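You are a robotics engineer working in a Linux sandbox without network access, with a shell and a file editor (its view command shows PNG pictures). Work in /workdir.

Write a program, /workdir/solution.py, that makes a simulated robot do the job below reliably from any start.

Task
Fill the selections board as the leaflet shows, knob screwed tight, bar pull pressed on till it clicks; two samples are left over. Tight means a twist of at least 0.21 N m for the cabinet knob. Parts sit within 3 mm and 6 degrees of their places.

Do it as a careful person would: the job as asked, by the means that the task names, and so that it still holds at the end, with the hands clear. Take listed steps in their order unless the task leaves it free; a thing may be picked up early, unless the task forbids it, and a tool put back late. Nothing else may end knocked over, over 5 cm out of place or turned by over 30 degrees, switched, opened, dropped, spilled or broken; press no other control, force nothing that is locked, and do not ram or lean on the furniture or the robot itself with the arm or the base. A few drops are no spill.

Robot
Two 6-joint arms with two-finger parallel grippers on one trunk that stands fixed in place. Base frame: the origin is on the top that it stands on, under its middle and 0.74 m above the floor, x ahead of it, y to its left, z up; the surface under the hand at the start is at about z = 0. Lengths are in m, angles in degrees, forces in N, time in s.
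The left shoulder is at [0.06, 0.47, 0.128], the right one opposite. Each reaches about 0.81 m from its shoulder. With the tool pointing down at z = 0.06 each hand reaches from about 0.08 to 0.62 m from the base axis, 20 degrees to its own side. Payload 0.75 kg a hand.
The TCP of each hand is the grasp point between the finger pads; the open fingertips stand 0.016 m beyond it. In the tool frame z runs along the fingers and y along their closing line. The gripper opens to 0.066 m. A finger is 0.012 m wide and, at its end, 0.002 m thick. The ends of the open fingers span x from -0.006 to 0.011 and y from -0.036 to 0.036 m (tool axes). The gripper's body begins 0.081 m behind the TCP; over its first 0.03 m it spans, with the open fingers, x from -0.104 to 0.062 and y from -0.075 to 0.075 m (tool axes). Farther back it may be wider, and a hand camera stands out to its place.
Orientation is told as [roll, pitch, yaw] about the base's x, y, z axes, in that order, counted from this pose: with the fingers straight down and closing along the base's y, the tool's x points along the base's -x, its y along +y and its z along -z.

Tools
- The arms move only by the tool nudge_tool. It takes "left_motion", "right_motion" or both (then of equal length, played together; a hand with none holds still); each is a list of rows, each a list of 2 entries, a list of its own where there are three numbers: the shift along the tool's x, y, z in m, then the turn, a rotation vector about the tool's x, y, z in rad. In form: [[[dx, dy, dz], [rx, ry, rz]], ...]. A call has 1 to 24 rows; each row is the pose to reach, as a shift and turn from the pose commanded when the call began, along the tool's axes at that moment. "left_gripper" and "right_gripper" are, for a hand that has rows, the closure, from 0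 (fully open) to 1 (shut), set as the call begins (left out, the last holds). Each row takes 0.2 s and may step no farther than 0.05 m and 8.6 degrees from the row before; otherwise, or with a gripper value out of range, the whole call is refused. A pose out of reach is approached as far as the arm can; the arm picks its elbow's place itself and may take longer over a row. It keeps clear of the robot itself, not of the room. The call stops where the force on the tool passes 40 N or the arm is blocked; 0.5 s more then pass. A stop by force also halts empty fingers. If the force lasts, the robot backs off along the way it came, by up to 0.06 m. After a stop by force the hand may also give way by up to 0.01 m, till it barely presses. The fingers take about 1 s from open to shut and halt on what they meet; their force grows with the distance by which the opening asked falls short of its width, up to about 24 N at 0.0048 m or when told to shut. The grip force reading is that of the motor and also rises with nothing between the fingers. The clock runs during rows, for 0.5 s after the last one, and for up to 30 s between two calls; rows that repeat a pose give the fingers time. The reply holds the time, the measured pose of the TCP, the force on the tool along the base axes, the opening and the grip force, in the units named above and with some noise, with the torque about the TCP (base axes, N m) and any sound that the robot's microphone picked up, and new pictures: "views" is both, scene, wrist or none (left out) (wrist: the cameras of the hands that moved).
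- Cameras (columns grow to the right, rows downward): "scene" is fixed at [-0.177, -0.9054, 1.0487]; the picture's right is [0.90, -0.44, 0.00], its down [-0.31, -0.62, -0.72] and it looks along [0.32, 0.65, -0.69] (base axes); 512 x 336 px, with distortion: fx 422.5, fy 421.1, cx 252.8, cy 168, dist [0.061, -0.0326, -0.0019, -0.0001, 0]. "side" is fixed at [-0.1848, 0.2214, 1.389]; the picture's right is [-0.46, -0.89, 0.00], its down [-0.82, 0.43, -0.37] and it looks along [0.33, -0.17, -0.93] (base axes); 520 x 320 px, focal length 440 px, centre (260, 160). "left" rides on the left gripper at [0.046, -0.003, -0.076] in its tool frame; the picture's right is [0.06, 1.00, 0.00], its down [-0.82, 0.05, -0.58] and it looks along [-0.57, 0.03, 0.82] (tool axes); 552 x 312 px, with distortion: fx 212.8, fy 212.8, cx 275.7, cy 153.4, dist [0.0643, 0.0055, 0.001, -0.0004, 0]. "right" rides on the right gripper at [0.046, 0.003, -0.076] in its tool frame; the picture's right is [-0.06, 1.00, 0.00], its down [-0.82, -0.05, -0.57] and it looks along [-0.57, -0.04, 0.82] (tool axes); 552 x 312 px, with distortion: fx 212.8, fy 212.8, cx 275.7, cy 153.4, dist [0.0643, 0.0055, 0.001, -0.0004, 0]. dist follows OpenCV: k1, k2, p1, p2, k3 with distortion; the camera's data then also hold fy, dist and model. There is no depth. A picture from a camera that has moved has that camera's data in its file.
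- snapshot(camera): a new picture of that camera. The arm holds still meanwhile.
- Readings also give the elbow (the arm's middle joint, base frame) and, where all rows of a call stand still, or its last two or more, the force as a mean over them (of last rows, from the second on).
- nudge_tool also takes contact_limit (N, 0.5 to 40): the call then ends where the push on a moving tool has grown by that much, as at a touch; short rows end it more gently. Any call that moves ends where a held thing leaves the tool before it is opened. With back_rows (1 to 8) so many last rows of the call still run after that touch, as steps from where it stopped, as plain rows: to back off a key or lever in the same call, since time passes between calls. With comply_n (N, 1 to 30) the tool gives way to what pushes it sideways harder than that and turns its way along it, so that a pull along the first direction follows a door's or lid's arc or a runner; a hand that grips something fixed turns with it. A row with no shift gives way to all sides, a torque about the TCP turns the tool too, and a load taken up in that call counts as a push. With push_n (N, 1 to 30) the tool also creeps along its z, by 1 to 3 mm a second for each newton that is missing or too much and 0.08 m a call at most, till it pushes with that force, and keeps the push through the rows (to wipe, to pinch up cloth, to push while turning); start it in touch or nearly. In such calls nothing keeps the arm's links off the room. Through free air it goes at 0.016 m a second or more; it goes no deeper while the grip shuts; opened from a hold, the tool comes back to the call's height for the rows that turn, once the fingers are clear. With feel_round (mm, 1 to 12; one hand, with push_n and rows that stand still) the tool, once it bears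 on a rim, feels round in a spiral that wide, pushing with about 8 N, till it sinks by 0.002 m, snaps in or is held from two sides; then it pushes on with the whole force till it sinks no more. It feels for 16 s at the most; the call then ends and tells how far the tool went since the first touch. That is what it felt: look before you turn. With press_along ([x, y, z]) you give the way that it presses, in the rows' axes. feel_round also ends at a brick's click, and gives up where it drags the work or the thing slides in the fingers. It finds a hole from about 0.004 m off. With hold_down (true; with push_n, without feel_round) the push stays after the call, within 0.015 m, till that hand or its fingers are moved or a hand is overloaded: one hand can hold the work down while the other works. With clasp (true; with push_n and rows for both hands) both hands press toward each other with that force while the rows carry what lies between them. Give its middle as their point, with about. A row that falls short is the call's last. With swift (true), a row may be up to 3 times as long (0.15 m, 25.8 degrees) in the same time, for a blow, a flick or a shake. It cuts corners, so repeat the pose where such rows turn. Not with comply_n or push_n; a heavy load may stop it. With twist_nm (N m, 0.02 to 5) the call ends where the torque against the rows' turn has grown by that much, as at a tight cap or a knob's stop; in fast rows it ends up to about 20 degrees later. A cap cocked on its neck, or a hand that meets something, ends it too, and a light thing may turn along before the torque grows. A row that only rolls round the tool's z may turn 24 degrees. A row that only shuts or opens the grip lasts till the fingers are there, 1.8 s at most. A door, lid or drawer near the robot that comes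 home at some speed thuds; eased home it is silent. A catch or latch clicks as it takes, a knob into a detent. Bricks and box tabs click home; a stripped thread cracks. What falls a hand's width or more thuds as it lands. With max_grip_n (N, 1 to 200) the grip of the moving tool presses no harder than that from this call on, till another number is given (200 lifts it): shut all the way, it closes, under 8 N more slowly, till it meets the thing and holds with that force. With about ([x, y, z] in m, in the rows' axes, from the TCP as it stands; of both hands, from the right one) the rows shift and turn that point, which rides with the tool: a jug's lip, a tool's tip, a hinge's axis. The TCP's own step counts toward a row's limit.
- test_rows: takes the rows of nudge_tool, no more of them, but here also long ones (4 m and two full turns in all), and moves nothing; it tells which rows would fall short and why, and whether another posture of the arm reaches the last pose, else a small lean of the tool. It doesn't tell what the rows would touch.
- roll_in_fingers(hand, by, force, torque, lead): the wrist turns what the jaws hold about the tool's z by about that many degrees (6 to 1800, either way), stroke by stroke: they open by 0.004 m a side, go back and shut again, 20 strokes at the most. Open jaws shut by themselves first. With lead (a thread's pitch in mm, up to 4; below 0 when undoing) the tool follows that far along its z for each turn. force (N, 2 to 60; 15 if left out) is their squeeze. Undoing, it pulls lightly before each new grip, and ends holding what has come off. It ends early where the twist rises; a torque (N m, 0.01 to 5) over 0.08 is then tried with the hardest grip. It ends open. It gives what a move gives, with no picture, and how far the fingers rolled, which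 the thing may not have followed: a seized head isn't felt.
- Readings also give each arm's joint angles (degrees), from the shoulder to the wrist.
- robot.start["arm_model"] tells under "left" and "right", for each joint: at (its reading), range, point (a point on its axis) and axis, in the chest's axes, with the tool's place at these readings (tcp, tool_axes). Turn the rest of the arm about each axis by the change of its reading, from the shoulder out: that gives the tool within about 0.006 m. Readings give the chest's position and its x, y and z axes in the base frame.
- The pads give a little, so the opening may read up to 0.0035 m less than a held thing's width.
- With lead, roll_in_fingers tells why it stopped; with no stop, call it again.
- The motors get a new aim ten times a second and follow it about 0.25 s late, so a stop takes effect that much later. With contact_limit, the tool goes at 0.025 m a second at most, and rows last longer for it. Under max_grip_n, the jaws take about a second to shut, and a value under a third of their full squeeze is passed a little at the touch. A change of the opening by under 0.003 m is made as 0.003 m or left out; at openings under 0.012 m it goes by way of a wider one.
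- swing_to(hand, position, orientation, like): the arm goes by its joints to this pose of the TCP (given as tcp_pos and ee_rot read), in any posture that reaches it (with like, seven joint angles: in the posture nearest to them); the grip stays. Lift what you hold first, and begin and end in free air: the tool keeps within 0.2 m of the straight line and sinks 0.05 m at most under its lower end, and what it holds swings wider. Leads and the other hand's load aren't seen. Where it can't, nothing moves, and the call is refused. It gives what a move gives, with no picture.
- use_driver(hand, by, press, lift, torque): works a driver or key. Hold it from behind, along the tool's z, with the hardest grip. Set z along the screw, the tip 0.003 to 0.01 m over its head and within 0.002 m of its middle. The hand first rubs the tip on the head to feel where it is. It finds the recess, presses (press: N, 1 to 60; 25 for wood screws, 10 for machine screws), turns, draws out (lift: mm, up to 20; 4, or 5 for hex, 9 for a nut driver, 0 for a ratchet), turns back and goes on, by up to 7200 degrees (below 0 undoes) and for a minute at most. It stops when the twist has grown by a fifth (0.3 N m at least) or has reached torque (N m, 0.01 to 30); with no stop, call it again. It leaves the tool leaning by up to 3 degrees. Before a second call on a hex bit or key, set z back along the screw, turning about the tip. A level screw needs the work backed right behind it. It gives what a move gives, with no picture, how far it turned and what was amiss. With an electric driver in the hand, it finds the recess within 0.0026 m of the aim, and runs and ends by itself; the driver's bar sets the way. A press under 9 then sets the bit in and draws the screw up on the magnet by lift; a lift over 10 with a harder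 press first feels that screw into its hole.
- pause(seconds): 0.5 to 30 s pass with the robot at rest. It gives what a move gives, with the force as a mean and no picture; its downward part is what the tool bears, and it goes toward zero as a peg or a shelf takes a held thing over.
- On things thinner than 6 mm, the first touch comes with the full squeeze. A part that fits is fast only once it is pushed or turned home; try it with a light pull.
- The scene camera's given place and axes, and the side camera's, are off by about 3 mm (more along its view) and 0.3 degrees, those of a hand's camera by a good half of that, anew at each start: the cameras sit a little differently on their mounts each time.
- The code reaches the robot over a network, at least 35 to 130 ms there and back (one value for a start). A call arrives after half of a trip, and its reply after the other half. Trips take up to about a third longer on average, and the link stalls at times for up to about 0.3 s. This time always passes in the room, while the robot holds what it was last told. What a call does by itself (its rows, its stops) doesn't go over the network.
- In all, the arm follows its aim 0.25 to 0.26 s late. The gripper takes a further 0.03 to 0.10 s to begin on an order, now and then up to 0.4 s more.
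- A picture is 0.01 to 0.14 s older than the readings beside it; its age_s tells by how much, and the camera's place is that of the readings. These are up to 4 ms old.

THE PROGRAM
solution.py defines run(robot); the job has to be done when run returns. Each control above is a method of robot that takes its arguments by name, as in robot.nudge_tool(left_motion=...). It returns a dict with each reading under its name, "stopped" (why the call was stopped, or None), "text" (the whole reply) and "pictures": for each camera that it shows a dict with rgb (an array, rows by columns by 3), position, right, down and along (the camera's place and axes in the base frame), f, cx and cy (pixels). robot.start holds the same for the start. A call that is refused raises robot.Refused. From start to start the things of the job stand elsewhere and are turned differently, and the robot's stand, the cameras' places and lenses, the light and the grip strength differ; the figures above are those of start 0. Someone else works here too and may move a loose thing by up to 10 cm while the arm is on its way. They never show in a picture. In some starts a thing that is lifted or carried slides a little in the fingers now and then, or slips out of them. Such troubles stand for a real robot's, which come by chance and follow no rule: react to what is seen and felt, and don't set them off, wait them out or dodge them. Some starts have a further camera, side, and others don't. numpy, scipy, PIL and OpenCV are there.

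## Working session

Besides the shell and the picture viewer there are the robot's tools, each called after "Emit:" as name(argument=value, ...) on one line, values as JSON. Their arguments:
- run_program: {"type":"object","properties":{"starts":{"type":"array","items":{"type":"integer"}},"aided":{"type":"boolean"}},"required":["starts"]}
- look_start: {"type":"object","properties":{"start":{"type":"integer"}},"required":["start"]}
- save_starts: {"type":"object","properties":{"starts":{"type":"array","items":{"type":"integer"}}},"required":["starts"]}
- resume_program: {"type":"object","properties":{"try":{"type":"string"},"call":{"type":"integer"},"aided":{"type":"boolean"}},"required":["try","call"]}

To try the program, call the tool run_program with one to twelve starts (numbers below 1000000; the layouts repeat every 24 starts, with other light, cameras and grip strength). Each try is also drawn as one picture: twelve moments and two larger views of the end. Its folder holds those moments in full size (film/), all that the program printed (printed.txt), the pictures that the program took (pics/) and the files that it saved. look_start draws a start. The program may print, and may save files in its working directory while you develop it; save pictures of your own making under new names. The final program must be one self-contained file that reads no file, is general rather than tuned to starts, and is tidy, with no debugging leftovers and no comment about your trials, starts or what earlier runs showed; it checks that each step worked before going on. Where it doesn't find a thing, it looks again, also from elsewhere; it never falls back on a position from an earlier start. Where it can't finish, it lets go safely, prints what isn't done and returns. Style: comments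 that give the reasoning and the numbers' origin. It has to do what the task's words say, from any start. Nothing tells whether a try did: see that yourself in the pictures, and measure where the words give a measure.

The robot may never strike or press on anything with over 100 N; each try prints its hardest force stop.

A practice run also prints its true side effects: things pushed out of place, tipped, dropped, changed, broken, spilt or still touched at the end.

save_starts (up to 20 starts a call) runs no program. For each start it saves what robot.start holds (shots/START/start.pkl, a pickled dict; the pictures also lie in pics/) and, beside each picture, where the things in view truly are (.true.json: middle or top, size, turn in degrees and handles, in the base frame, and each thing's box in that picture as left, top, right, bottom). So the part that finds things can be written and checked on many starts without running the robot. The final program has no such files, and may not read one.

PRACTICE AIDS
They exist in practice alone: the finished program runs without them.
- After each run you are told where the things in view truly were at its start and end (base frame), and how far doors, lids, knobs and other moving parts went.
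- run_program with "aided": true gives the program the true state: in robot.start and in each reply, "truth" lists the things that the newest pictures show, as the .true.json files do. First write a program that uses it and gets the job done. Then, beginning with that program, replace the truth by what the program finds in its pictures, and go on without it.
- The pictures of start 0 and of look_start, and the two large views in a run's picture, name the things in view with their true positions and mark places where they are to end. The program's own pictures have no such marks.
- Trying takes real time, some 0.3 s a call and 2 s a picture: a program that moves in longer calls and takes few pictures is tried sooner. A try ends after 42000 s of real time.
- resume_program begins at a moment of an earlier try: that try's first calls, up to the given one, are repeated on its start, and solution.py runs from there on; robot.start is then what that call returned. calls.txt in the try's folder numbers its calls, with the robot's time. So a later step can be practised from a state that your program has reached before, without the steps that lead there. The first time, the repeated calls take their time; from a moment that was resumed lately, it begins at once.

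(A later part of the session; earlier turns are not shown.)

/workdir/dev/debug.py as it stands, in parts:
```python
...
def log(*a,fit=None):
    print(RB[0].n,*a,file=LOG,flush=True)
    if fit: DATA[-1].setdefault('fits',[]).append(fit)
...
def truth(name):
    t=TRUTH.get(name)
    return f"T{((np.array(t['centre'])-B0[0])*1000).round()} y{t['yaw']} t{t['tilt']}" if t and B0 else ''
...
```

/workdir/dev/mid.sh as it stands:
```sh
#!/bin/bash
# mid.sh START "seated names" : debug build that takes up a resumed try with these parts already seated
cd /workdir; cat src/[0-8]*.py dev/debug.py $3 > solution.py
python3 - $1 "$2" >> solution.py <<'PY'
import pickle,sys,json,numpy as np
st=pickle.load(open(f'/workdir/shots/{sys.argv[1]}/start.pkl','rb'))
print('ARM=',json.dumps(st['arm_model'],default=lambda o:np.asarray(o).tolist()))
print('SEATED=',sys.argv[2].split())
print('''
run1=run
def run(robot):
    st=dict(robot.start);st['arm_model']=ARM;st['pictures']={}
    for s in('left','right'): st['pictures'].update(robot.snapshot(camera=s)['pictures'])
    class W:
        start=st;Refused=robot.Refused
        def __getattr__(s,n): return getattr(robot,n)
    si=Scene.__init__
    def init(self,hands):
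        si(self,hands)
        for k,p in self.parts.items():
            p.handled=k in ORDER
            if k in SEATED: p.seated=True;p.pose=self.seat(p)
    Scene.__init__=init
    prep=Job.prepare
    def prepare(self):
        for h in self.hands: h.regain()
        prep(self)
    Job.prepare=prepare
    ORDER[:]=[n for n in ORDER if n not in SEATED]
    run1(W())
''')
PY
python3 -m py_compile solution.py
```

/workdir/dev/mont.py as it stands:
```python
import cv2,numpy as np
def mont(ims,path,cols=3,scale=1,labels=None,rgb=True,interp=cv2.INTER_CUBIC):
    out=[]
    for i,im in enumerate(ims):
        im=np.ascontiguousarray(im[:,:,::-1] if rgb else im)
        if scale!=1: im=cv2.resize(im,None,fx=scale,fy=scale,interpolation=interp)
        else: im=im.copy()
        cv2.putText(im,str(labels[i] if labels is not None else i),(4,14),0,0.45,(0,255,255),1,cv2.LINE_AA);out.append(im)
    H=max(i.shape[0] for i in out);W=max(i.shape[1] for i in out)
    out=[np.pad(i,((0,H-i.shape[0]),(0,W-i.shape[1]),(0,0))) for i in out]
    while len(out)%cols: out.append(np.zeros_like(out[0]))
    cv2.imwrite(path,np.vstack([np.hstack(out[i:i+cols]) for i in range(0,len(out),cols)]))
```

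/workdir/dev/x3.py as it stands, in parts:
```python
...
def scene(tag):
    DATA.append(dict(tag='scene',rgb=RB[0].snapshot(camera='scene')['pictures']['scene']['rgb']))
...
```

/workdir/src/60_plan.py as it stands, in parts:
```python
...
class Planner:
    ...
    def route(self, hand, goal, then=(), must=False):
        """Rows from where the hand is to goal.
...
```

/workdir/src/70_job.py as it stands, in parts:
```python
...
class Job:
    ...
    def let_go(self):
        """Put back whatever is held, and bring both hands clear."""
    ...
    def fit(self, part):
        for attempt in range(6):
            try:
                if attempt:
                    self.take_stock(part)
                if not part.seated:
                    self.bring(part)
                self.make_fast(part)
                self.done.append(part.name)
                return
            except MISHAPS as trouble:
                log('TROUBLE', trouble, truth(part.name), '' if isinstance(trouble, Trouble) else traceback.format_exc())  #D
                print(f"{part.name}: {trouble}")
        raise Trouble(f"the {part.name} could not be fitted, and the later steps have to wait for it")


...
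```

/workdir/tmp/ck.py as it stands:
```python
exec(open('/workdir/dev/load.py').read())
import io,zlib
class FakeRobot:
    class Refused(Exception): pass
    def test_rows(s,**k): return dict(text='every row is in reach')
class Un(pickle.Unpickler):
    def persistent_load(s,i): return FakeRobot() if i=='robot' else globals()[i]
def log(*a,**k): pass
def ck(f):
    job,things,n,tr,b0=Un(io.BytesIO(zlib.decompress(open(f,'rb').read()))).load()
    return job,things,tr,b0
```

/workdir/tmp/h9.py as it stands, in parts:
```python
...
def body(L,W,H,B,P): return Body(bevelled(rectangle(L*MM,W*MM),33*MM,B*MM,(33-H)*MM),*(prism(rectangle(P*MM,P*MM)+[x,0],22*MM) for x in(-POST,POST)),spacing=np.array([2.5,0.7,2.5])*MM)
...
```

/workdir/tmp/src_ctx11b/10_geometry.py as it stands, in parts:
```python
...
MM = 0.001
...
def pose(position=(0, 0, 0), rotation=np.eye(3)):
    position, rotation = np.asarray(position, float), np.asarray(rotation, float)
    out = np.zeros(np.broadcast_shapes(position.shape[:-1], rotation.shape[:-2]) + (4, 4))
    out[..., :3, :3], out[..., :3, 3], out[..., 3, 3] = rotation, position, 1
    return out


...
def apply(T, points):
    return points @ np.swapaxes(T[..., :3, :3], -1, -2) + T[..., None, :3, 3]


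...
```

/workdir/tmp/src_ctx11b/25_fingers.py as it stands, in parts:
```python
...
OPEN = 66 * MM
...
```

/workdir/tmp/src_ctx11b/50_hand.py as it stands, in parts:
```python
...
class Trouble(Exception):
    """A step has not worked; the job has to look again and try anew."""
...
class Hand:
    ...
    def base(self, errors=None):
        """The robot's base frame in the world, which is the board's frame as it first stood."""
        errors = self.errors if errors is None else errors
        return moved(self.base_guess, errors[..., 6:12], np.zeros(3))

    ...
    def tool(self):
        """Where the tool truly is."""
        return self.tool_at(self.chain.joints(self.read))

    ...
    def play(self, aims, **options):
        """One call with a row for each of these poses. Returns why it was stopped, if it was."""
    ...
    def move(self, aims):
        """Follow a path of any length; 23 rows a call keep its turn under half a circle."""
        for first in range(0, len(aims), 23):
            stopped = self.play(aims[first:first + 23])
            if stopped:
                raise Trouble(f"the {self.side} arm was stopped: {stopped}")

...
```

```bash
cd /workdir && sed -i "s/print('ARM=',json.dumps(st\['arm_model'\],default=lambda o:np.asarray(o).tolist()))/print('ARM=',repr(json.loads(json.dumps(st['arm_model'],default=lambda o:np.asarray(o).tolist()))))/" dev/mid.sh && dev/mid.sh 231 "oak walnut marble granite teal orange green blue yellow backplate" && grep -c False solution.py
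```

```text
24
```

Emit:
resume_program(try="044_start231", call=633, aided=true)

```text
start 231: the program ran to its end; ended at 1670 s after 429 calls; force stops 0; side effects: none; picture: runs/048_start231/film.png
truly, at the start (base frame, m): oak flooring sample middle [0.264, 0.475, 0.01], turned 63.0 degrees; walnut flooring sample middle [0.313, 0.284, 0.01], turned -89.0 degrees; marble counter sample middle [0.068, 0.239, 0.01], turned 19.0 degrees; granite counter sample middle [0.182, 0.307, 0.01], turned -65.0 degrees; teal hexagon tile middle [0.012, -0.155, 0.009], turned -51.0 degrees; orange hexagon tile middle [0.324, -0.187, 0.009], turned 100.0 degrees; green paint puck middle [0.417, -0.383, 0.009], turned -27.0 degrees; blue paint puck middle [0.074, -0.077, 0.009], turned 100.0 degrees; yellow paint puck middle [0.296, -0.258, 0.009], turned 62.0 degrees; knob backplate middle [0.264, -0.368, 0.005], turned -151.0 degrees; cabinet knob middle [0.477, -0.23, 0.015], turned -109.0 degrees; bar pull middle [0.19, -0.394, 0.007], turned -22.0 degrees; ash flooring sample middle [0.31, 0.35, 0.01], turned -90.0 degrees; selections board middle [0.255, 0.04, 0.023], turned -90.0 degrees; selections leaflet middle [0.554, 0.039, 0.133], turned -90.0 degrees; pink paint puck middle [0.172, -0.26, 0.009], turned -90.0 degrees
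truly, at the end (base frame, m): oak flooring sample middle [0.295, 0.175, 0.022], turned 90.0 degrees; walnut flooring sample middle [0.295, 0.108, 0.022], turned -90.0 degrees; marble counter sample middle [0.327, 0.04, 0.022], turned 0.0 degrees; granite counter sample middle [0.263, 0.04, 0.022], turned 0.0 degrees; teal hexagon tile middle [0.187, 0.175, 0.021], turned 150.0 degrees; orange hexagon tile middle [0.187, 0.108, 0.021], turned -150.0 degrees; green paint puck middle [0.187, 0.029, 0.021], turned -42.0 degrees; blue paint puck middle [0.187, -0.032, 0.021], turned 111.0 degrees; yellow paint puck middle [0.187, -0.092, 0.021], turned 152.0 degrees; knob backplate middle [0.296, -0.055, 0.03], turned -91.0 degrees; bar pull middle [0.19, -0.394, 0.007], turned -22.0 degrees; ash flooring sample middle [0.31, 0.35, 0.01], turned -90.0 degrees; pink paint puck middle [0.172, -0.26, 0.009], turned -90.0 degrees
knob: no hand can take the knob from where it is to its place
knob: no hand can take the knob from where it is to its place
knob: no hand can take the knob from where it is to its place
knob: no hand can take the knob from where it is to its place
knob: no hand can take the knob from where it is to its place
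knob: no hand can take the knob from where it is to its place
Giving up: the knob could not be fitted, and the later steps have to wait for it
Not done: knob, pull
calls 427 t 1669.8
```

```bash
cd /workdir && cut -c1-260 runs/048_start231/log.txt | head -30; cat dev/load.py; cat dev/show.py; cat tmp/sv.py | head -40
```

```text
22 calibrated left [0.41 1.1  0.64 0.86 0.54 0.67 0.55 0.85] [-256.9   -41.88   -0.93]
39 calibrated right [1.33 0.57 0.74 0.33 0.45 0.62 0.55 0.63] [-261.24  -37.29    1.94]
99 survey [204.6  -0.9  -0.5] ash:[ 54. 309.   1.]1.8 pink:[ -84. -299.   -2.]1.8 knob:[ 258. -213.    5.]1.5 pull:[ -81. -428.    6.]1.9
99 TROUBLE no hand can take the knob from where it is to its place T[ 242. -217.   17.] y70.0 t170 
105 find board [-0.3  0.1 -0.1  0.   0.  -0. ] 0.9721115537848606
164 survey [204.9  -0.6  -0.6] ash:[ 55. 310.  -0.]1.7 pink:[ -84. -299.   -2.]1.9 knob:[ 247. -201.    8.]1.5 pull:[ -82. -427.    9.]1.9
164 TROUBLE no hand can take the knob from where it is to its place T[ 242. -217.   17.] y70.0 t170 
170 find board [ 0.2  0.1 -0.   0.  -0.  -0. ] 0.9802371541501976
229 survey [204.6  -0.4  -0.5] ash:[ 54. 310.   0.]1.7 pink:[ -84. -299.   -1.]1.9 knob:[ 241. -218.   30.]1.6 pull:[ -81. -428.    6.]1.9
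229 TROUBLE no hand can take the knob from where it is to its place T[ 242. -217.   17.] y70.0 t170 
235 find board [ 0.   0.1  0.1  0.  -0.   0. ] 0.9799196787148594
294 survey [204.4  -1.   -0.6] ash:[ 54. 310.   1.]1.7 pink:[ -84. -299.   -1.]1.9 knob:[ 241. -218.   27.]1.4 pull:[ -81. -428.    6.]1.8
294 TROUBLE no hand can take the knob from where it is to its place T[ 242. -217.   17.] y70.0 t170 
300 find board [-0.3 -0.2 -0.   0.   0.  -0. ] 0.9762845849802372
359 survey [204.9  -0.7  -0.4] ash:[ 54. 309.   0.]1.8 pink:[ -84. -299.   -1.]1.8 knob:[ 248. -201.    8.]1.5 pull:[ -81. -427.    9.]1.8
359 TROUBLE no hand can take the knob from where it is to its place T[ 242. -217.   17.] y70.0 t170 
365 find board [ 0.2  0.1 -0.   0.   0.   0. ] 0.9841269841269841
424 survey [204.6  -0.4  -0.4] ash:[ 54. 310.   1.]1.6 pink:[ -84. -299.   -1.]1.9 knob:[ 240. -217.   30.]1.7 pull:[ -81. -428.    6.]1.9
424 TROUBLE no hand can take the knob from where it is to its place T[ 242. -217.   17.] y70.0 t170 
import sys,pickle,time,glob;sys.path.insert(0,'/workdir/dev')
for f in sorted(glob.glob('/workdir/src/[0-8]*.py')): exec(compile(open(f).read(),f,'exec'))
from mont import mont
np.set_printoptions(precision=2,suppress=True,linewidth=200)
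def view_of(d):
    v=View.__new__(View);v.chances={};v.__dict__.update({k:d[k] for k in('rgb','read','pose','focal','centre','dist','joints','width')});v.hidden=np.zeros(v.rgb.shape[:2],np.uint8);v.mount=d['mount']
    if 'finger_mask' in globals(): v.hidden=finger_mask(v,d['mount'],d['width'])
    return v
def runs(pat='00[89]'):
    for f in sorted(glob.glob(f'/workdir/runs/{pat}_start*/data.pkl')):
        D=pickle.load(open(f,'rb'));T=[d for d in D if d['tag']=='truth'][0]
        yield f.split('/')[-2],D,T['truth'],T['B']
def short(n): return {'knob backplate':'backplate','cabinet knob':'knob','bar pull':'pull','selections board':'board','selections leaflet':'leaflet'}.get(n,n.split()[0])
def table_of(V):
    g=np.mgrid[-0.16:0.16:0.01,-0.35:0.35:0.01].reshape(2,-1).T;g=g[(abs(g)>[0.125,0.19]).any(1)];P=np.c_[g,0*g[:,0]];o=[]
    for v in V:
        uv=v.project(P);ok=v.clear(uv)&(unit(v.pose[:3,3]-P)[:,2]>0.6)
        if ok.any(): o.append(sample(v.logs(),uv[ok][None])[0])
    return np.median(np.concatenate(o),0)
def prep(v,tab): read_colours(v,tab);return v
def draw(v,part,T,scale=4,half=(60,45)):
    e=seen_edges(part,v,T);uv=v.project(apply(T,e.points));c=np.clip(uv.mean(0),0,[551,311]).astype(int)
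    im=np.pad(v.rgb,((200,200),(200,200),(0,0)))[c[1]+200-half[1]:c[1]+200+half[1],c[0]+200-half[0]:c[0]+200+half[0]]
    im=cv2.resize(np.clip(im*1.25,0,255).astype(np.uint8),None,fx=scale,fy=scale,interpolation=cv2.INTER_CUBIC)
    for p,l,k in zip((uv-c+half+0.5)*scale-0.5,e.labels,v.clear(uv)):
        if k: cv2.circle(im,tuple(int(x) for x in np.round(p*16)),14,(255,0,0) if l else (0,255,0),-1,cv2.LINE_AA,4)
    return im
def true_pose(part,t,B):
    c=np.array(t['centre'])-B
    off=90
    return flat_pose(c[0],c[1],0,(t['yaw']+off)*DEG)@part.rests[-1 if part.name=='pull' else 0]
exec(open('/workdir/dev/load.py').read())
from PIL import Image
PARTS=make_parts()
def load(run):
    D=pickle.load(open(f'/workdir/runs/{run}/data.pkl','rb'))
    files=sorted(f for f in glob.glob(f'/workdir/runs/{run}/pics/*.png') if not f.split('/')[-1].startswith('000'))
    files.sort(key=lambda f:int(f.split('/')[-1].split('_')[0]))
    assert len(files)==len(D),(len(files),len(D))
    for d,f in zip(D,files): d['file']=f
    return {d['n']:d for d in D}
def view(d):
    d['rgb']=np.array(Image.open(d['file']).convert('RGB'));v=view_of(d);v.tool=d['tool']
    if d['table'] is not None: read_colours(v,d['table'])
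    return v
def overlay(d,scale=2,board=False):
    v=view(d);im=cv2.resize(np.clip(v.rgb*1.3,0,255).astype(np.uint8),None,fx=scale,fy=scale,interpolation=cv2.INTER_CUBIC)
    for name,T in d.get('fits',[]):
        e=seen_edges(PARTS[name],v,T);uv=v.project(apply(T,e.points))
        for p,l,k in zip((uv+0.5)*scale-0.5,e.labels,v.clear(uv)):
            if k: cv2.circle(im,tuple(int(x) for x in np.round(p*16)),14,(255,0,0) if l else (0,255,0),-1,cv2.LINE_AA,4)
    return im
if __name__=='__main__':
    D=load(sys.argv[1]);ns=[int(a) for a in sys.argv[2:]]
    ns=[min(D,key=lambda k:abs(k-n)) for n in ns]
    mont([overlay(D[n],2 if len(ns)<=4 else 1) for n in ns],'/workdir/tmp/a.png',2 if len(ns)<=4 else 3,labels=ns)
exec(open('/workdir/dev/show.py').read().split("if __name__")[0]);exec(open('/workdir/tmp/ck.py').read().split('\n',1)[1])
def survey_views(run,n):
    """the views of the survey that ended at call n"""
    D=load(run);L=[int(l.split()[0]) for l in open(f'/workdir/runs/{run}/log.txt') if (' find board' in l or ' calibrated' in l) and int(l.split()[0])<n]
    return [view(D[k]) for k in sorted(D) if L[-1]<k<=n],D[max(k for k in D if k<=n)]
def scene_at(run,n):
    cks=sorted(glob.glob(f'/workdir/runs/{run}/ck_*_fit_*.bin'),key=lambda f:int(f.split('/')[-1].split('_')[1]))
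    f=([cks[0]]+[c for c in cks if int(c.split('/')[-1].split('_')[1])<=n])[-1];job,*_=ck(f);V,d=survey_views(run,n)
    S=Scene(job.hands);S.board=d['board'] if d['board'] is not None else pose();S.leaflet=job.scene.leaflet
    for k in d['seated']: S.parts[k].seated=True
    job.scene=S;job.planner=Planner(S,job.hands)
    return job,V
```

```bash
cd /workdir && cat > tmp/drop.py <<'EOF'
DROPPED={};RNG=[None]
_move=Hand.move;_travel=Job.travel
def travel(self,hand,goal,must=False):
    p=hand.held
    if RNG[0] is None: RNG[0]=np.random.default_rng(int(abs(hand.base()[0,3])*1e7)%100000)
    if p is None or DROPPED.get(p.name,0)>=NDROP.get(p.name,1) or getattr(self,'calm',False): return _travel(self,hand,goal,must)
    path=self.planner.route(hand,goal)
    if not path: return _travel(self,hand,goal,must)
    DROPPED[p.name]=DROPPED.get(p.name,0)+1
    k=int(RNG[0].uniform(0,0.9)*len(path))+1
    hand.move(path[:k]);at=hand.tool@hand.grip
    hand.held=None;rest=(path[k:]+[path[-1]]*3)[:4]
    hand.play(rest,**{hand.side+'_gripper':float(np.clip(1-(p.width+6*MM)/OPEN,0,1))});p.pose=None
    log('DROP',p.name,'from',(at[:3,3]*1000).round());self.last_drop=p.name
    raise Trouble(f'the {p.name} was let go')
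Job.travel=travel
NDROP={'knob':2,'pull':2,'backplate':2}
_survey=Job.survey
def survey(self):
    _survey(self)
    n=getattr(self,'current',None)
    if n:
        p=self.scene.parts[n]
        log('LANDED' if getattr(self,'last_drop',None) else 'RESURVEY',n,truth(n),'| seen',None if p.pose is None else ((apply(p.pose,p.body.middle[None])[0]*1000).round(),round(np.degrees(np.arccos(np.clip(p.pose[2,2],-1,1)))),round(p.score,2)));self.last_drop=None
Job.survey=survey
_fit=Job.fit
def fit(self,part):
    self.current=part.name
    try: _fit(self,part)
    except Trouble as e:
        log('FAILED',part.name,e,truth(part.name));self.let_go()
Job.fit=fit
EOF
sed -i 's/for attempt in range(6):/for attempt in range(6):/' src/70_job.py; dev/mk.sh tmp/drop.py
```

```text
(no output)
```

Emit:
run_program(starts=[200,201,202,203,204,205], aided=true)

```text
start 200: the program ran to its end; ended at 3757 s after 2609 calls; force stops 0; side effects: none; picture: runs/049_start200/film.png
truly, at the start (base frame, m): oak flooring sample middle [0.439, 0.436, 0.01], turned -96.0 degrees; walnut flooring sample middle [0.424, 0.224, 0.01], turned -103.0 degrees; marble counter sample middle [0.241, 0.307, 0.01], turned 53.0 degrees; granite counter sample middle [0.131, 0.101, 0.01], turned -141.0 degrees; teal hexagon tile middle [0.425, -0.262, 0.009], turned 95.0 degrees; orange hexagon tile middle [0.262, -0.244, 0.009], turned 12.0 degrees; green paint puck middle [0.113, -0.053, 0.009], turned 146.0 degrees; blue paint puck middle [0.394, -0.372, 0.009], turned -33.0 degrees; yellow paint puck middle [0.463, -0.332, 0.009], turned -91.0 degrees; knob backplate middle [0.166, -0.355, 0.005], turned 12.0 degrees; cabinet knob middle [0.134, -0.255, 0.015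], turned 91.0 degrees; bar pull middle [0.322, -0.468, 0.007], turned 52.0 degrees; ash flooring sample middle [0.36, 0.3, 0.01], turned -90.0 degrees; selections board middle [0.305, -0.01, 0.023], turned -90.0 degrees; selections leaflet middle [0.586, -0.068, 0.133], turned -85.0 degrees; pink paint puck middle [0.222, -0.31, 0.009], turned -90.0 degrees
truly, at the end (base frame, m): oak flooring sample middle [0.345, 0.125, 0.022], turned -90.0 degrees; walnut flooring sample middle [0.345, 0.058, 0.022], turned -90.0 degrees; marble counter sample middle [0.377, -0.01, 0.022], turned -90.0 degrees; granite counter sample middle [0.313, -0.01, 0.022], turned 90.0 degrees; teal hexagon tile middle [0.237, 0.125, 0.021], turned 150.0 degrees; orange hexagon tile middle [0.237, 0.058, 0.021], turned -89.0 degrees; green paint puck middle [0.237, -0.022, 0.021], turned -173.0 degrees; blue paint puck middle [0.237, -0.081, 0.021], turned -167.0 degrees; yellow paint puck middle [0.237, -0.141, 0.021], turned -102.0 degrees; knob backplate middle [0.345, -0.105, 0.03], turned -105.0 degrees; cabinet knob middle [0.127, -0.27, 0.013], turned 113.0 degrees; bar pull middle [0.345, -0.156, 0.047], turned -90.0 degrees; ash flooring sample middle [0.36, 0.3, 0.01], turned -90.0 degrees; pink paint puck middle [0.222, -0.31, 0.009], turned -90.0 degrees; porch column middle [0.428, 0.795, 0.024], turned -90.0 degrees
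oak: the oak was let go
walnut: the walnut was let go
marble: the marble was let go
granite: the granite is not where it was
granite: the granite was let go
granite: the granite is not where it was
granite: the granite is not where it was
teal: the teal was let go
teal: the fingers do not get down round the teal
orange: the orange was let go
green: the green was let go
blue: the blue was let go
yellow: the yellow was let go
backplate: the backplate was let go
backplate: the backplate was let go
knob: the knob was let go
knob: no hand can take the knob from where it is to its place
knob: no hand can take the knob from where it is to its place
knob: no hand can take the knob from where it is to its place
knob: no hand can take the knob from where it is to its place
knob: no hand can take the knob from where it is to its place
pull: the pull was let go
pull: the pull was let go
pull: the pull has slipped out of the fingers
Not done: knob
calls 2609 t 3756.8

start 201: the program ran to its end; ended at 4557 s after 3110 calls; force stops 1, the hardest at 44 N; side effects: none; picture: runs/049_start201/film.png
truly, at the start (base frame, m): oak flooring sample middle [0.369, 0.455, 0.01], turned 129.0 degrees; walnut flooring sample middle [0.333, 0.211, 0.01], turned -92.0 degrees; marble counter sample middle [0.061, 0.151, 0.01], turned -129.0 degrees; granite counter sample middle [0.195, 0.261, 0.01], turned -113.0 degrees; teal hexagon tile middle [0.397, -0.425, 0.009], turned -139.0 degrees; orange hexagon tile middle [0.196, -0.238, 0.009], turned -1.0 degrees; green paint puck middle [0.32, -0.371, 0.009], turned 51.0 degrees; blue paint puck middle [0.062, -0.338, 0.009], turned 66.0 degrees; yellow paint puck middle [0.407, 0.049, 0.009], turned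 -93.0 degrees; knob backplate middle [0.419, -0.309, 0.005], turned -159.0 degrees; cabinet knob middle [0.232, -0.46, 0.015], turned -30.0 degrees; bar pull middle [0.024, -0.219, 0.007], turned -142.0 degrees; selections board middle [0.255, -0.01, 0.023], turned -90.0 degrees; ash flooring sample middle [0.31, 0.3, 0.01], turned -90.0 degrees; pink paint puck middle [0.172, -0.31, 0.009], turned -90.0 degrees; selections leaflet middle [0.565, 0.032, 0.133], turned -93.0 degrees
truly, at the end (base frame, m): oak flooring sample middle [0.424, 0.283, 0.023], turned -6.0 degrees; walnut flooring sample middle [0.295, 0.058, 0.022], turned -90.0 degrees; marble counter sample middle [0.327, -0.01, 0.022], turned 89.0 degrees; granite counter sample middle [0.263, -0.01, 0.022], turned -90.0 degrees; teal hexagon tile middle [0.187, 0.126, 0.021], turned 30.0 degrees; orange hexagon tile middle [0.187, 0.058, 0.021], turned -90.0 degrees; green paint puck middle [0.187, -0.021, 0.021], turned 42.0 degrees; blue paint puck middle [0.187, -0.082, 0.021], turned 57.0 degrees; yellow paint puck middle [0.187, -0.141, 0.021], turned 168.0 degrees; knob backplate middle [0.283, -0.098, 0.04], turned -71.0 degrees; cabinet knob middle [0.268, -0.39, 0.014], turned -148.0 degrees; bar pull middle [0.295, -0.156, 0.047], turned -90.0 degrees; ash flooring sample middle [0.31, 0.3, 0.01], turned -90.0 degrees
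oak: the oak was let go
oak: the oak is not to be seen
oak: the oak is not to be seen
oak: the fingers have not got hold of the oak
oak: the fingers have not got hold of the oak
oak: the fingers have not got hold of the oak
walnut: the walnut was let go
marble: the marble was let go
marble: the marble is not where it was
marble: the marble has slipped out of the fingers
granite: the granite was let go
teal: the teal was let go
orange: the orange was let go
green: the green was let go
green: the fingers have not got hold of the green
green: the fingers have not got hold of the green
green: the fingers have not got hold of the green
blue: the blue was let go
yellow: the yellow was let go
backplate: the backplate was let go
backplate: the backplate is no nearer to its place
backplate: the backplate is not where it was
backplate: the backplate is not where it was
backplate: the backplate is no nearer to its place
backplate: no hand can take the backplate from where it is to its place
knob: the knob was let go
knob: the fingers do not get down round the knob
knob: no hand can take the knob from where it is to its place
knob: the fingers do not get down round the knob
knob: the knob was let go
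knob: the right arm was stopped: stopped in row 17 (right hand): the force on the tool passed its limit at 44 N (the readings are from after the stop); the commanded pose is now the measured one
pull: the pull was let go
pull: the pull was let go
Not done: oak, backplate, knob
calls 3110 t 4557.3

start 202: the program ran to its end; ended at 3328 s after 2109 calls; force stops 0; side effects: none; picture: runs/049_start202/film.png
truly, at the start (base frame, m): oak flooring sample middle [0.504, 0.311, 0.01], turned -104.0 degrees; walnut flooring sample middle [0.381, 0.221, 0.01], turned -108.0 degrees; marble counter sample middle [0.206, 0.385, 0.01], turned 80.0 degrees; granite counter sample middle [0.25, 0.241, 0.01], turned 87.0 degrees; teal hexagon tile middle [0.249, -0.515, 0.009], turned -114.0 degrees; orange hexagon tile middle [0.526, -0.409, 0.009], turned 95.0 degrees; green paint puck middle [0.179, -0.369, 0.009], turned 167.0 degrees; blue paint puck middle [0.335, -0.238, 0.009], turned 12.0 degrees; yellow paint puck middle [0.37, -0.481, 0.009], turned 62.0 degrees; knob backplate middle [0.541, -0.288, 0.005], turned 141.0 degrees; cabinet knob middle [0.213, -0.244, 0.015], turned 126.0 degrees; bar pull middle [0.398, -0.332, 0.007], turned -178.0 degrees; selections board middle [0.305, -0.01, 0.023], turned -90.0 degrees; ash flooring sample middle [0.36, 0.3, 0.01], turned -90.0 degrees; pink paint puck middle [0.222, -0.31, 0.009], turned -90.0 degrees; selections leaflet middle [0.604, 0.018, 0.133], turned -93.0 degrees
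truly, at the end (base frame, m): oak flooring sample middle [0.345, 0.125, 0.022], turned -90.0 degrees; walnut flooring sample middle [0.345, 0.058, 0.022], turned -90.0 degrees; marble counter sample middle [0.377, -0.01, 0.022], turned 180.0 degrees; granite counter sample middle [0.313, -0.01, 0.022], turned 0.0 degrees; teal hexagon tile middle [0.237, 0.125, 0.021], turned -30.0 degrees; orange hexagon tile middle [0.237, 0.058, 0.021], turned -30.0 degrees; green paint puck middle [0.237, -0.021, 0.021], turned 124.0 degrees; blue paint puck middle [0.237, -0.082, 0.021], turned 24.0 degrees; yellow paint puck middle [0.237, -0.141, 0.021], turned 167.0 degrees; knob backplate middle [0.345, -0.106, 0.03], turned 58.0 degrees; cabinet knob middle [0.345, -0.105, 0.05], turned 149.0 degrees; bar pull middle [0.345, -0.156, 0.047], turned 90.0 degrees; ash flooring sample middle [0.36, 0.3, 0.01], turned -90.0 degrees; pink paint puck middle [0.222, -0.31, 0.009], turned -90.0 degrees; selections board middle [0.305, -0.01, 0.023], turned -90.0 degrees
oak: the oak was let go
walnut: the walnut was let go
marble: the marble was let go
granite: the granite was let go
teal: the teal was let go
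orange: the orange was let go
green: the green was let go
blue: the blue was let go
yellow: the yellow was let go
backplate: the backplate was let go
backplate: the backplate was let go
knob: the knob was let go
knob: the knob was let go
pull: the pull was let go
pull: the pull was let go
The board is filled.
calls 2109 t 3327.6

start 203: the program ran to its end; ended at 3438 s after 2319 calls; force stops 3, the hardest at 40 N; side effects: none; picture: runs/049_start203/film.png
truly, at the start (base frame, m): oak flooring sample middle [0.224, 0.413, 0.01], turned 164.0 degrees; walnut flooring sample middle [0.4, 0.228, 0.01], turned 95.0 degrees; marble counter sample middle [0.071, 0.3, 0.01], turned -123.0 degrees; granite counter sample middle [0.187, 0.229, 0.01], turned 112.0 degrees; teal hexagon tile middle [0.455, -0.399, 0.009], turned 169.0 degrees; orange hexagon tile middle [0.279, -0.239, 0.009], turned -64.0 degrees; green paint puck middle [0.355, -0.45, 0.009], turned -30.0 degrees; blue paint puck middle [0.101, -0.23, 0.009], turned 13.0 degrees; yellow paint puck middle [0.498, -0.221, 0.009], turned 150.0 degrees; knob backplate middle [0.354, -0.337, 0.005], turned 11.0 degrees; cabinet knob middle [0.428, -0.482, 0.015], turned -7.0 degrees; bar pull middle [0.214, -0.412, 0.007], turned -5.0 degrees; selections board middle [0.305, -0.01, 0.023], turned -90.0 degrees; ash flooring sample middle [0.36, 0.3, 0.01], turned -90.0 degrees; pink paint puck middle [0.222, -0.31, 0.009], turned -90.0 degrees; selections leaflet middle [0.6, 0.079, 0.133], turned -84.0 degrees
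truly, at the end (base frame, m): oak flooring sample middle [0.345, 0.125, 0.022], turned -90.0 degrees; walnut flooring sample middle [0.345, 0.058, 0.022], turned 90.0 degrees; marble counter sample middle [0.378, -0.011, 0.022], turned 90.0 degrees; granite counter sample middle [0.313, -0.01, 0.022], turned -180.0 degrees; teal hexagon tile middle [0.237, 0.125, 0.021], turned 150.0 degrees; orange hexagon tile middle [0.237, 0.058, 0.021], turned 150.0 degrees; green paint puck middle [0.237, -0.022, 0.021], turned -100.0 degrees; blue paint puck middle [0.237, -0.081, 0.021], turned -177.0 degrees; yellow paint puck middle [0.237, -0.141, 0.021], turned -29.0 degrees; knob backplate middle [0.345, -0.105, 0.03], turned 75.0 degrees; cabinet knob middle [0.432, -0.357, 0.013], turned 132.0 degrees; bar pull middle [0.345, -0.156, 0.047], turned 90.0 degrees; ash flooring sample middle [0.36, 0.3, 0.01], turned -91.0 degrees; pink paint puck middle [0.203, -0.305, 0.009], turned -85.0 degrees
oak: the oak was let go
walnut: the walnut was let go
marble: the marble was let go
granite: the granite was let go
granite: the granite has slipped out of the fingers
teal: the teal was let go
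orange: the orange was let go
green: the green was let go
blue: the blue was let go
yellow: the yellow was let go
backplate: the backplate was let go
backplate: the backplate was let go
knob: the knob was let go
knob: the knob was let go
knob: the right arm was stopped: stopped in row 17 (right hand): the force on the tool passed its limit at 40 N (the readings are from after the stop); the commanded pose is now the measured one
knob: the right arm was stopped: stopped in row 18 (right hand): the force on the tool passed its limit at 40 N (the readings are from after the stop); the commanded pose is now the measured one
knob: the fingers do not get down round the knob
knob: the right arm was stopped: stopped in row 16 (right hand): the force on the tool passed its limit at 40 N (the readings are from after the stop); the commanded pose is now the measured one
pull: the pull was let go
pull: the pull was let go
Not done: knob
calls 2319 t 3437.9

start 204: the program ran to its end; ended at 3833 s after 2531 calls; force stops 4, the hardest at 45 N; side effects: none; picture: runs/049_start204/film.png
truly, at the start (base frame, m): oak flooring sample middle [0.494, 0.442, 0.01], turned -112.0 degrees; walnut flooring sample middle [0.432, 0.224, 0.01], turned 88.0 degrees; marble counter sample middle [0.289, 0.373, 0.01], turned 12.0 degrees; granite counter sample middle [0.1, 0.118, 0.01], turned -157.0 degrees; teal hexagon tile middle [0.369, -0.453, 0.009], turned -1.0 degrees; orange hexagon tile middle [0.102, -0.093, 0.009], turned -31.0 degrees; green paint puck middle [0.101, -0.208, 0.009], turned -146.0 degrees; blue paint puck middle [0.468, -0.106, 0.009], turned 151.0 degrees; yellow paint puck middle [0.411, -0.388, 0.009], turned -166.0 degrees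; knob backplate middle [0.252, -0.424, 0.005], turned -18.0 degrees; cabinet knob middle [0.379, -0.324, 0.015], turned -18.0 degrees; bar pull middle [0.419, -0.249, 0.007], turned 75.0 degrees; selections board middle [0.305, -0.01, 0.023], turned -90.0 degrees; ash flooring sample middle [0.36, 0.3, 0.01], turned -90.0 degrees; pink paint puck middle [0.222, -0.31, 0.009], turned -90.0 degrees; selections leaflet middle [0.614, 0.007, 0.133], turned -92.0 degrees
truly, at the end (base frame, m): oak flooring sample middle [0.345, 0.125, 0.022], turned -90.0 degrees; walnut flooring sample middle [0.345, 0.058, 0.022], turned 90.0 degrees; marble counter sample middle [0.377, -0.01, 0.022], turned 0.0 degrees; granite counter sample middle [0.313, -0.01, 0.022], turned -180.0 degrees; teal hexagon tile middle [0.237, 0.125, 0.021], turned 150.0 degrees; orange hexagon tile middle [0.237, 0.058, 0.021], turned -90.0 degrees; green paint puck middle [0.237, -0.022, 0.021], turned -103.0 degrees; blue paint puck middle [0.237, -0.082, 0.021], turned 96.0 degrees; yellow paint puck middle [0.237, -0.142, 0.021], turned -89.0 degrees; knob backplate middle [0.346, -0.105, 0.03], turned 135.0 degrees; cabinet knob middle [0.385, -0.339, 0.014], turned -14.0 degrees; bar pull middle [0.345, -0.156, 0.047], turned -90.0 degrees; ash flooring sample middle [0.36, 0.3, 0.01], turned -90.0 degrees; pink paint puck middle [0.222, -0.31, 0.009], turned -90.0 degrees; porch column middle [0.428, 0.795, 0.024], turned -90.0 degrees; selections board middle [0.305, -0.01, 0.023], turned -90.0 degrees
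oak: the oak was let go
walnut: the walnut was let go
marble: the marble was let go
granite: the granite was let go
teal: the teal was let go
teal: the teal is not where it was
orange: the orange was let go
green: the green was let go
blue: the blue was let go
yellow: the yellow was let go
yellow: the fingers do not get down round the yellow
yellow: no hand can take the yellow from where it is to its place
yellow: no hand can take the yellow from where it is to its place
yellow: no hand can take the yellow from where it is to its place
yellow: the yellow is not where it was
backplate: the backplate was let go
backplate: the backplate was let go
knob: the right arm was stopped: stopped in row 19 (right hand): the force on the tool passed its limit at 45 N (the readings are from after the stop); the commanded pose is now the measured one
knob: the right arm was stopped: stopped in row 17 (right hand): the force on the tool passed its limit at 43 N (the readings are from after the stop); the commanded pose is now the measured one
knob: the fingers do not get down round the knob
knob: the right arm was stopped: stopped in row 17 (right hand): the force on the tool passed its limit at 45 N (the readings are from after the stop); the commanded pose is now the measured one
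knob: the fingers do not get down round the knob
knob: the right arm was stopped: stopped in row 17 (right hand): the force on the tool passed its limit at 40 N (the readings are from after the stop); the commanded pose is now the measured one
pull: the pull was let go
pull: the pull was let go
Not done: yellow, knob
calls 2531 t 3832.6

start 205: the program ran to its end; ended at 3419 s after 2215 calls; force stops 0; side effects: none; picture: runs/049_start205/film.png
truly, at the start (base frame, m): oak flooring sample middle [0.423, 0.49, 0.01], turned 124.0 degrees; walnut flooring sample middle [0.407, 0.225, 0.01], turned -94.0 degrees; marble counter sample middle [0.161, 0.316, 0.01], turned 99.0 degrees; granite counter sample middle [0.138, 0.236, 0.01], turned -172.0 degrees; teal hexagon tile middle [0.421, -0.389, 0.009], turned 28.0 degrees; orange hexagon tile middle [0.32, -0.353, 0.009], turned 106.0 degrees; green paint puck middle [0.192, -0.5, 0.009], turned 27.0 degrees; blue paint puck middle [0.422, -0.285, 0.009], turned -21.0 degrees; yellow paint puck middle [0.461, -0.066, 0.009], turned 46.0 degrees; knob backplate middle [0.115, -0.336, 0.005], turned 50.0 degrees; cabinet knob middle [0.255, -0.412, 0.015], turned -44.0 degrees; bar pull middle [0.461, -0.479, 0.007], turned 61.0 degrees; selections board middle [0.305, -0.01, 0.023], turned -90.0 degrees; pink paint puck middle [0.222, -0.31, 0.009], turned -90.0 degrees; selections leaflet middle [0.604, -0.004, 0.133], turned -91.0 degrees; ash flooring sample middle [0.36, 0.3, 0.01], turned -90.0 degrees
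truly, at the end (base frame, m): oak flooring sample middle [0.345, 0.125, 0.022], turned 90.0 degrees; walnut flooring sample middle [0.345, 0.058, 0.022], turned -90.0 degrees; marble counter sample middle [0.377, -0.009, 0.022], turned -90.0 degrees; granite counter sample middle [0.313, -0.01, 0.022], turned -180.0 degrees; teal hexagon tile middle [0.237, 0.126, 0.021], turned -150.0 degrees; orange hexagon tile middle [0.237, 0.058, 0.021], turned 30.0 degrees; green paint puck middle [0.237, -0.022, 0.021], turned -25.0 degrees; blue paint puck middle [0.237, -0.081, 0.021], turned 2.0 degrees; yellow paint puck middle [0.237, -0.141, 0.021], turned 56.0 degrees; knob backplate middle [0.344, -0.105, 0.03], turned 103.0 degrees; cabinet knob middle [0.345, -0.105, 0.049], turned 3.0 degrees; bar pull middle [0.345, -0.156, 0.047], turned -90.0 degrees; ash flooring sample middle [0.36, 0.3, 0.01], turned -90.0 degrees; pink paint puck middle [0.222, -0.31, 0.009], turned -90.0 degrees; porch column middle [0.428, 0.795, 0.024], turned -90.0 degrees
oak: the oak was let go
walnut: the walnut is not where it was
walnut: the walnut was let go
marble: the marble was let go
granite: the granite was let go
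teal: the teal was let go
orange: the orange was let go
green: the green was let go
blue: the blue was let go
yellow: the yellow was let go
backplate: the backplate was let go
backplate: the backplate was let go
knob: the knob was let go
knob: the knob was let go
knob: a pose is out of the right arm's reach
pull: the pull was let go
pull: the pull was let go
The board is filled.
calls 2215 t 3418.9
```

```bash
cd /workdir; for r in runs/049_start*; do echo "== $r"; grep -E "LANDED|FAILED" $r/log.txt | sed -E 's/ +/ /g; s/array//g' | cut -c1-130; done
```

```text
== runs/049_start200
181 LANDED oak T[ 58. 159. 28.] y-89.0 t0 | seen (([ 58., 158., 28.]), 3, np.float64(1.89))
295 LANDED walnut T[115. 232. 10.] y-101.0 t0 | seen (([116., 232., 10.]), 0, np.float64(1.87))
410 LANDED marble T[ 39. 146. 41.] y126.0 t0 | seen (([ 39., 146., 42.]), 4, np.float64(1.87))
610 LANDED granite T[ 9. 1. 27.] y174.0 t8 | seen (([ 9., -2., 24.]), 7, np.float64(1.34))
883 LANDED teal T[137. 71. 21.] y70.0 t90 | seen (([137., 71., 21.]), 90, np.float64(1.88))
1189 LANDED orange T[-68. 64. 25.] y-86.0 t11 | seen (([-68., 64., 26.]), 12, np.float64(1.2))
1311 LANDED green T[-195. -53. 9.] y152.0 t0 | seen (([-195., -53., 9.]), 0, np.float64(1.99))
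1427 LANDED blue T[ -55. -103. 27.] y58.0 t0 | seen (([ -55., -104., 28.]), 3, np.float64(1.89))
1547 LANDED yellow T[ 147. -329. 19.] y-61.0 t90 | seen (([ 147., -329., 17.]), 90, np.float64(1.9))
1748 LANDED backplate T[-137. -343. 5.] y11.0 t0 | seen (([-137., -342., 5.]), 0, np.float64(1.96))
1828 LANDED backplate T[-147. -330. 5.] y-150.0 t180 | seen (([-147., -330., 4.]), 0, np.float64(1.93))
1943 LANDED knob T[-178. -260. 13.] y113.0 t67 | seen (([-178., -259., 13.]), 69, np.float64(1.77))
2203 FAILED knob the knob could not be fitted, and the later steps have to wait for it T[-178. -260. 13.] y113.0 t67
2288 LANDED pull T[ 65. -321. 7.] y178.0 t90 | seen (([ 65., -321., 7.]), 90, np.float64(1.86))
2371 LANDED pull T[ 69. -312. 66.] y87.0 t57 | seen (([ 57., -292., 16.]), 180, np.float64(1.63))
== runs/049_start201
178 LANDED oak T[150. 295. 23.] y171.0 t90 | seen None
494 FAILED oak the oak could not be fitted, and the later steps have to wait for it T[169. 293. 23.] y174.0 t90
582 LANDED walnut T[40. 72. 25.] y-91.0 t8 | seen (([40., 72., 24.]), 8, np.float64(1.69))
695 LANDED marble T[-157. 107. 10.] y-156.0 t0 | seen (([-157., 107., 10.]), 0, np.float64(1.74))
1001 LANDED granite T[-64. 271. 10.] y-119.0 t0 | seen (([-63., 270., 11.]), 0, np.float64(1.53))
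1126 LANDED teal T[ 172. -139. 9.] y-45.0 t0 | seen (([ 172., -140., 10.]), 0, np.float64(1.83))
1245 LANDED orange T[-44. 4. 27.] y-22.0 t0 | seen (([-44., 4., 27.]), 0, np.float64(1.78))
1373 LANDED green T[-68. -12. 21.] y60.0 t0 | seen (([-68., -12., 24.]), 93, np.float64(1.7))
1785 LANDED blue T[-145. -181. 9.] y28.0 t0 | seen (([-144., -181., 11.]), 0, np.float64(1.99))
1899 LANDED yellow T[-30. -50. 34.] y-141.0 t26 | seen (([-30., -50., 35.]), 26, np.float64(1.65))
2013 LANDED backplate T[ 28. -88. 41.] y-71.0 t46 | seen (([ 30., -93., 38.]), 108, np.float64(1.43))
2399 FAILED backplate the backplate could not be fitted, and the later steps have to wait for it T[ 28. -88. 41.] y-71.0 t46
2488 LANDED knob T[ 128. -166. 13.] y-141.0 t67 | seen (([ 131., -165., 15.]), 69, np.float64(1.43))
2820 LANDED knob T[ 13. -380. 14.] y-148.0 t69 | seen (([ 13., -381., 12.]), 69, np.float64(1.57))
2835 FAILED knob the knob could not be fitted, and the later steps have to wait for it T[ 13. -380. 14.] y-148.0 t69
2923 LANDED pull T[-232. -205. 7.] y-138.0 t90 | seen (([-231., -205., 8.]), 90, np.float64(1.44))
3008 LANDED pull T[ 168. -294. 7.] y86.0 t90 | seen (([ 167., -294., 7.]), 90, np.float64(1.85))
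== runs/049_start202
178 LANDED oak T[198. 322. 10.] y-104.0 t0 | seen (([197., 322., 9.]), 0, np.float64(1.88))
309 LANDED walnut T[126. 229. 10.] y-108.0 t0 | seen (([125., 230., 10.]), 0, np.float64(1.95))
425 LANDED marble T[-61. 376. 10.] y75.0 t0 | seen (([-61., 376., 11.]), 0, np.float64(1.8))
547 LANDED granite T[-33. 241. 10.] y-97.0 t180 | seen (([-33., 241., 10.]), 0, np.float64(1.68))
680 LANDED teal T[-67. 135. 21.] y90.0 t0 | seen (([-68., 135., 21.]), 0, np.float64(1.69))
803 LANDED orange T[ 115. -205. 21.] y98.0 t90 | seen (([ 114., -206., 22.]), 90, np.float64(1.94))
996 LANDED green T[-145. -365. 9.] y170.0 t0 | seen (([-145., -365., 10.]), 0, np.float64(1.87))
1110 LANDED blue T[ 31. -235. 9.] y9.0 t0 | seen (([ 31., -235., 9.]), 0, np.float64(2.0))
1229 LANDED yellow T[ 64. -408. 9.] y61.0 t0 | seen (([ 64., -408., 9.]), 0, np.float64(1.87))
1340 LANDED backplate T[ 1. -254. 5.] y-1.0 t180 | seen (([ 1., -254., 5.]), 0, np.float64(1.96))
1421 LANDED backplate T[ 1. -253. 75.] y-1.0 t179 | seen (([ 0., -254., 5.]), 0, np.float64(1.97))
1543 LANDED knob T[-155. -215. 15.] y23.0 t180 | seen (([-155., -215., 14.]), 180, np.float64(1.7))
1623 LANDED knob T[ 47. -355. 13.] y145.0 t67 | seen (([ 47., -355., 13.]), 69, np.float64(1.75))
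1939 LANDED pull T[ 150. -421. 7.] y93.0 t90 | seen (([ 151., -422., 3.]), 90, np.float64(1.76))
2021 LANDED pull T[ 160. -475. 7.] y-46.0 t90 | seen (([ 160., -476., 6.]), 90, np.float64(1.89))
== runs/049_start203
178 LANDED oak T[ -2. 238. 19.] y146.0 t10 | seen (([ -3., 238., 22.]), 0, np.float64(1.83))
332 LANDED walnut T[40. 68. 22.] y90.0 t0 | seen (([40., 68., 21.]), 0, np.float64(1.49))
453 LANDED marble T[-238. 302. 10.] y-124.0 t0 | seen (([-237., 302., 11.]), 0, np.float64(1.78))
577 LANDED granite T[-123. 240. 10.] y115.0 t0 | seen (([-123., 240., 11.]), 0, np.float64(1.62))
787 LANDED teal T[ 217. -219. 21.] y51.0 t90 | seen (([ 217., -219., 20.]), 90, np.float64(1.72))
998 LANDED orange T[-57. 49. 27.] y-141.0 t0 | seen (([-57., 50., 27.]), 0, np.float64(1.89))
1119 LANDED green T[-36. -40. 27.] y-90.0 t0 | seen (([-36., -40., 28.]), 3, np.float64(1.9))
1238 LANDED blue T[-192. -121. 9.] y-178.0 t180 | seen (([-192., -120., 8.]), 0, np.float64(1.99))
1376 LANDED yellow T[ 168. -212. 9.] y166.0 t0 | seen (([ 168., -212., 9.]), 0, np.float64(1.91))
1497 LANDED backplate T[ 45. -329. 5.] y15.0 t0 | seen (([ 45., -329., 4.]), 0, np.float64(1.92))
1578 LANDED backplate T[ 43. -328. 5.] y15.0 t0 | seen (([ 43., -328., 6.]), 0, np.float64(1.9))
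1701 LANDED knob T[ 23. -271. 15.] y108.0 t180 | seen (([ 23., -271., 15.]), 180, np.float64(1.77))
1785 LANDED knob T[ 127. -347. 13.] y132.0 t67 | seen (([ 127., -348., 12.]), 69, np.float64(1.64))
2056 FAILED knob the knob could not be fitted, and the later steps have to wait for it T[ 127. -347. 13.] y132.0 t67
2143 LANDED pull T[-120. -377. 7.] y-31.0 t90 | seen (([-120., -377., 7.]), 90, np.float64(1.64))
2223 LANDED pull T[ -68. -321. 7.] y-72.0 t90 | seen (([ -68., -322., 5.]), 90, np.float64(1.59))
== runs/049_start204
183 LANDED oak T[ 43. 135. 25.] y-90.0 t3 | seen (([ 43., 135., 24.]), 3, np.float64(1.73))
298 LANDED walnut T[127. 234. 10.] y89.0 t0 | seen (([126., 233., 10.]), 0, np.float64(1.94))
418 LANDED marble T[82. 75. 41.] y152.0 t0 | seen (([81., 75., 42.]), 0, np.float64(1.89))
561 LANDED granite T[-144. 77. 10.] y-156.0 t0 | seen (([-144., 77., 10.]), 0, np.float64(1.86))
689 LANDED teal T[ 37. -249. 9.] y-87.0 t180 | seen (([ 37., -250., 10.]), 0, np.float64(1.76))
891 LANDED orange T[-162. -8. 9.] y-11.0 t0 | seen (([-162., -8., 9.]), 0, np.float64(1.85))
1015 LANDED green T[-209. -207. 9.] y-148.0 t0 | seen (([-208., -207., 9.]), 0, np.float64(1.95))
1134 LANDED blue T[ 92. -68. 39.] y96.0 t0 | seen (([ 92., -68., 39.]), 1, np.float64(1.99))
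1261 LANDED yellow T[ -68. -132. 21.] y-91.0 t0 | seen (([ -68., -132., 24.]), 109, np.float64(1.59))
1643 FAILED yellow the yellow could not be fitted, and the later steps have to wait for it T[ -68. -132. 21.] y-89.0 t0
1729 LANDED backplate T[ 23. -317. 5.] y27.0 t0 | seen (([ 23., -318., 6.]), 0, np.float64(1.92))
1812 LANDED backplate T[ 33. -290. 5.] y45.0 t0 | seen (([ 32., -290., 6.]), 0, np.float64(1.97))
2282 FAILED knob the knob could not be fitted, and the later steps have to wait for it T[ 80. -329. 14.] y-14.0 t69
2367 LANDED pull T[ 109. -240. 7.] y28.0 t90 | seen (([ 109., -240., 7.]), 90, np.float64(1.91))
2450 LANDED pull T[-153. -140. 7.] y177.0 t90 | seen (([-153., -140., 6.]), 90, np.float64(1.46))
== runs/049_start205
178 LANDED oak T[117. 491. 10.] y114.0 t0 | seen (([117., 491., 8.]), 0, np.float64(1.76))
376 LANDED walnut T[37. 72. 28.] y-91.0 t0 | seen (([37., 72., 28.]), 0, np.float64(1.85))
494 LANDED marble T[29. 35. 38.] y-121.0 t21 | seen (([29., 35., 38.]), 20, np.float64(1.78))
613 LANDED granite T[-10. 17. 28.] y-99.0 t0 | seen (([-10., 17., 28.]), 2, np.float64(1.66))
730 LANDED teal T[ 118. -376. 9.] y25.0 t0 | seen (([ 118., -376., 8.]), 0, np.float64(1.79))
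858 LANDED orange T[-74. 72. 26.] y30.0 t13 | seen (([-74., 72., 26.]), 12, np.float64(1.78))
981 LANDED green T[ 47. -307. 9.] y5.0 t180 | seen (([ 46., -307., 11.]), 0, np.float64(1.95))
1096 LANDED blue T[-70. -69. 25.] y61.0 t15 | seen (([-70., -70., 26.]), 13, np.float64(1.79))
1216 LANDED yellow T[ -68. -132. 21.] y-3.0 t0 | seen (([ -67., -131., 20.]), 8, np.float64(1.62))
1329 LANDED backplate T[-139. -249. 5.] y52.0 t0 | seen (([-139., -249., 5.]), 0, np.float64(1.83))
1412 LANDED backplate T[ -32. -130. 35.] y88.0 t90 | seen (([ -32., -130., 35.]), 89, np.float64(1.91))
1607 LANDED knob T[ -4. -348. 15.] y-11.0 t0 | seen (([ -5., -348., 16.]), 0, np.float64(1.81))
1688 LANDED knob T[ -20. -348. 13.] y-44.0 t67 | seen (([ -20., -348., 15.]), 69, np.float64(1.9))
2056 LANDED pull T[ 137. -479. 7.] y-25.0 t90 | seen (([ 137., -479., 6.]), 90, np.float64(1.88))
2139 LANDED pull T[ 111. -425. 7.] y7.0 t90 | seen (([ 111., -425., 6.]), 90, np.float64(1.86))
```

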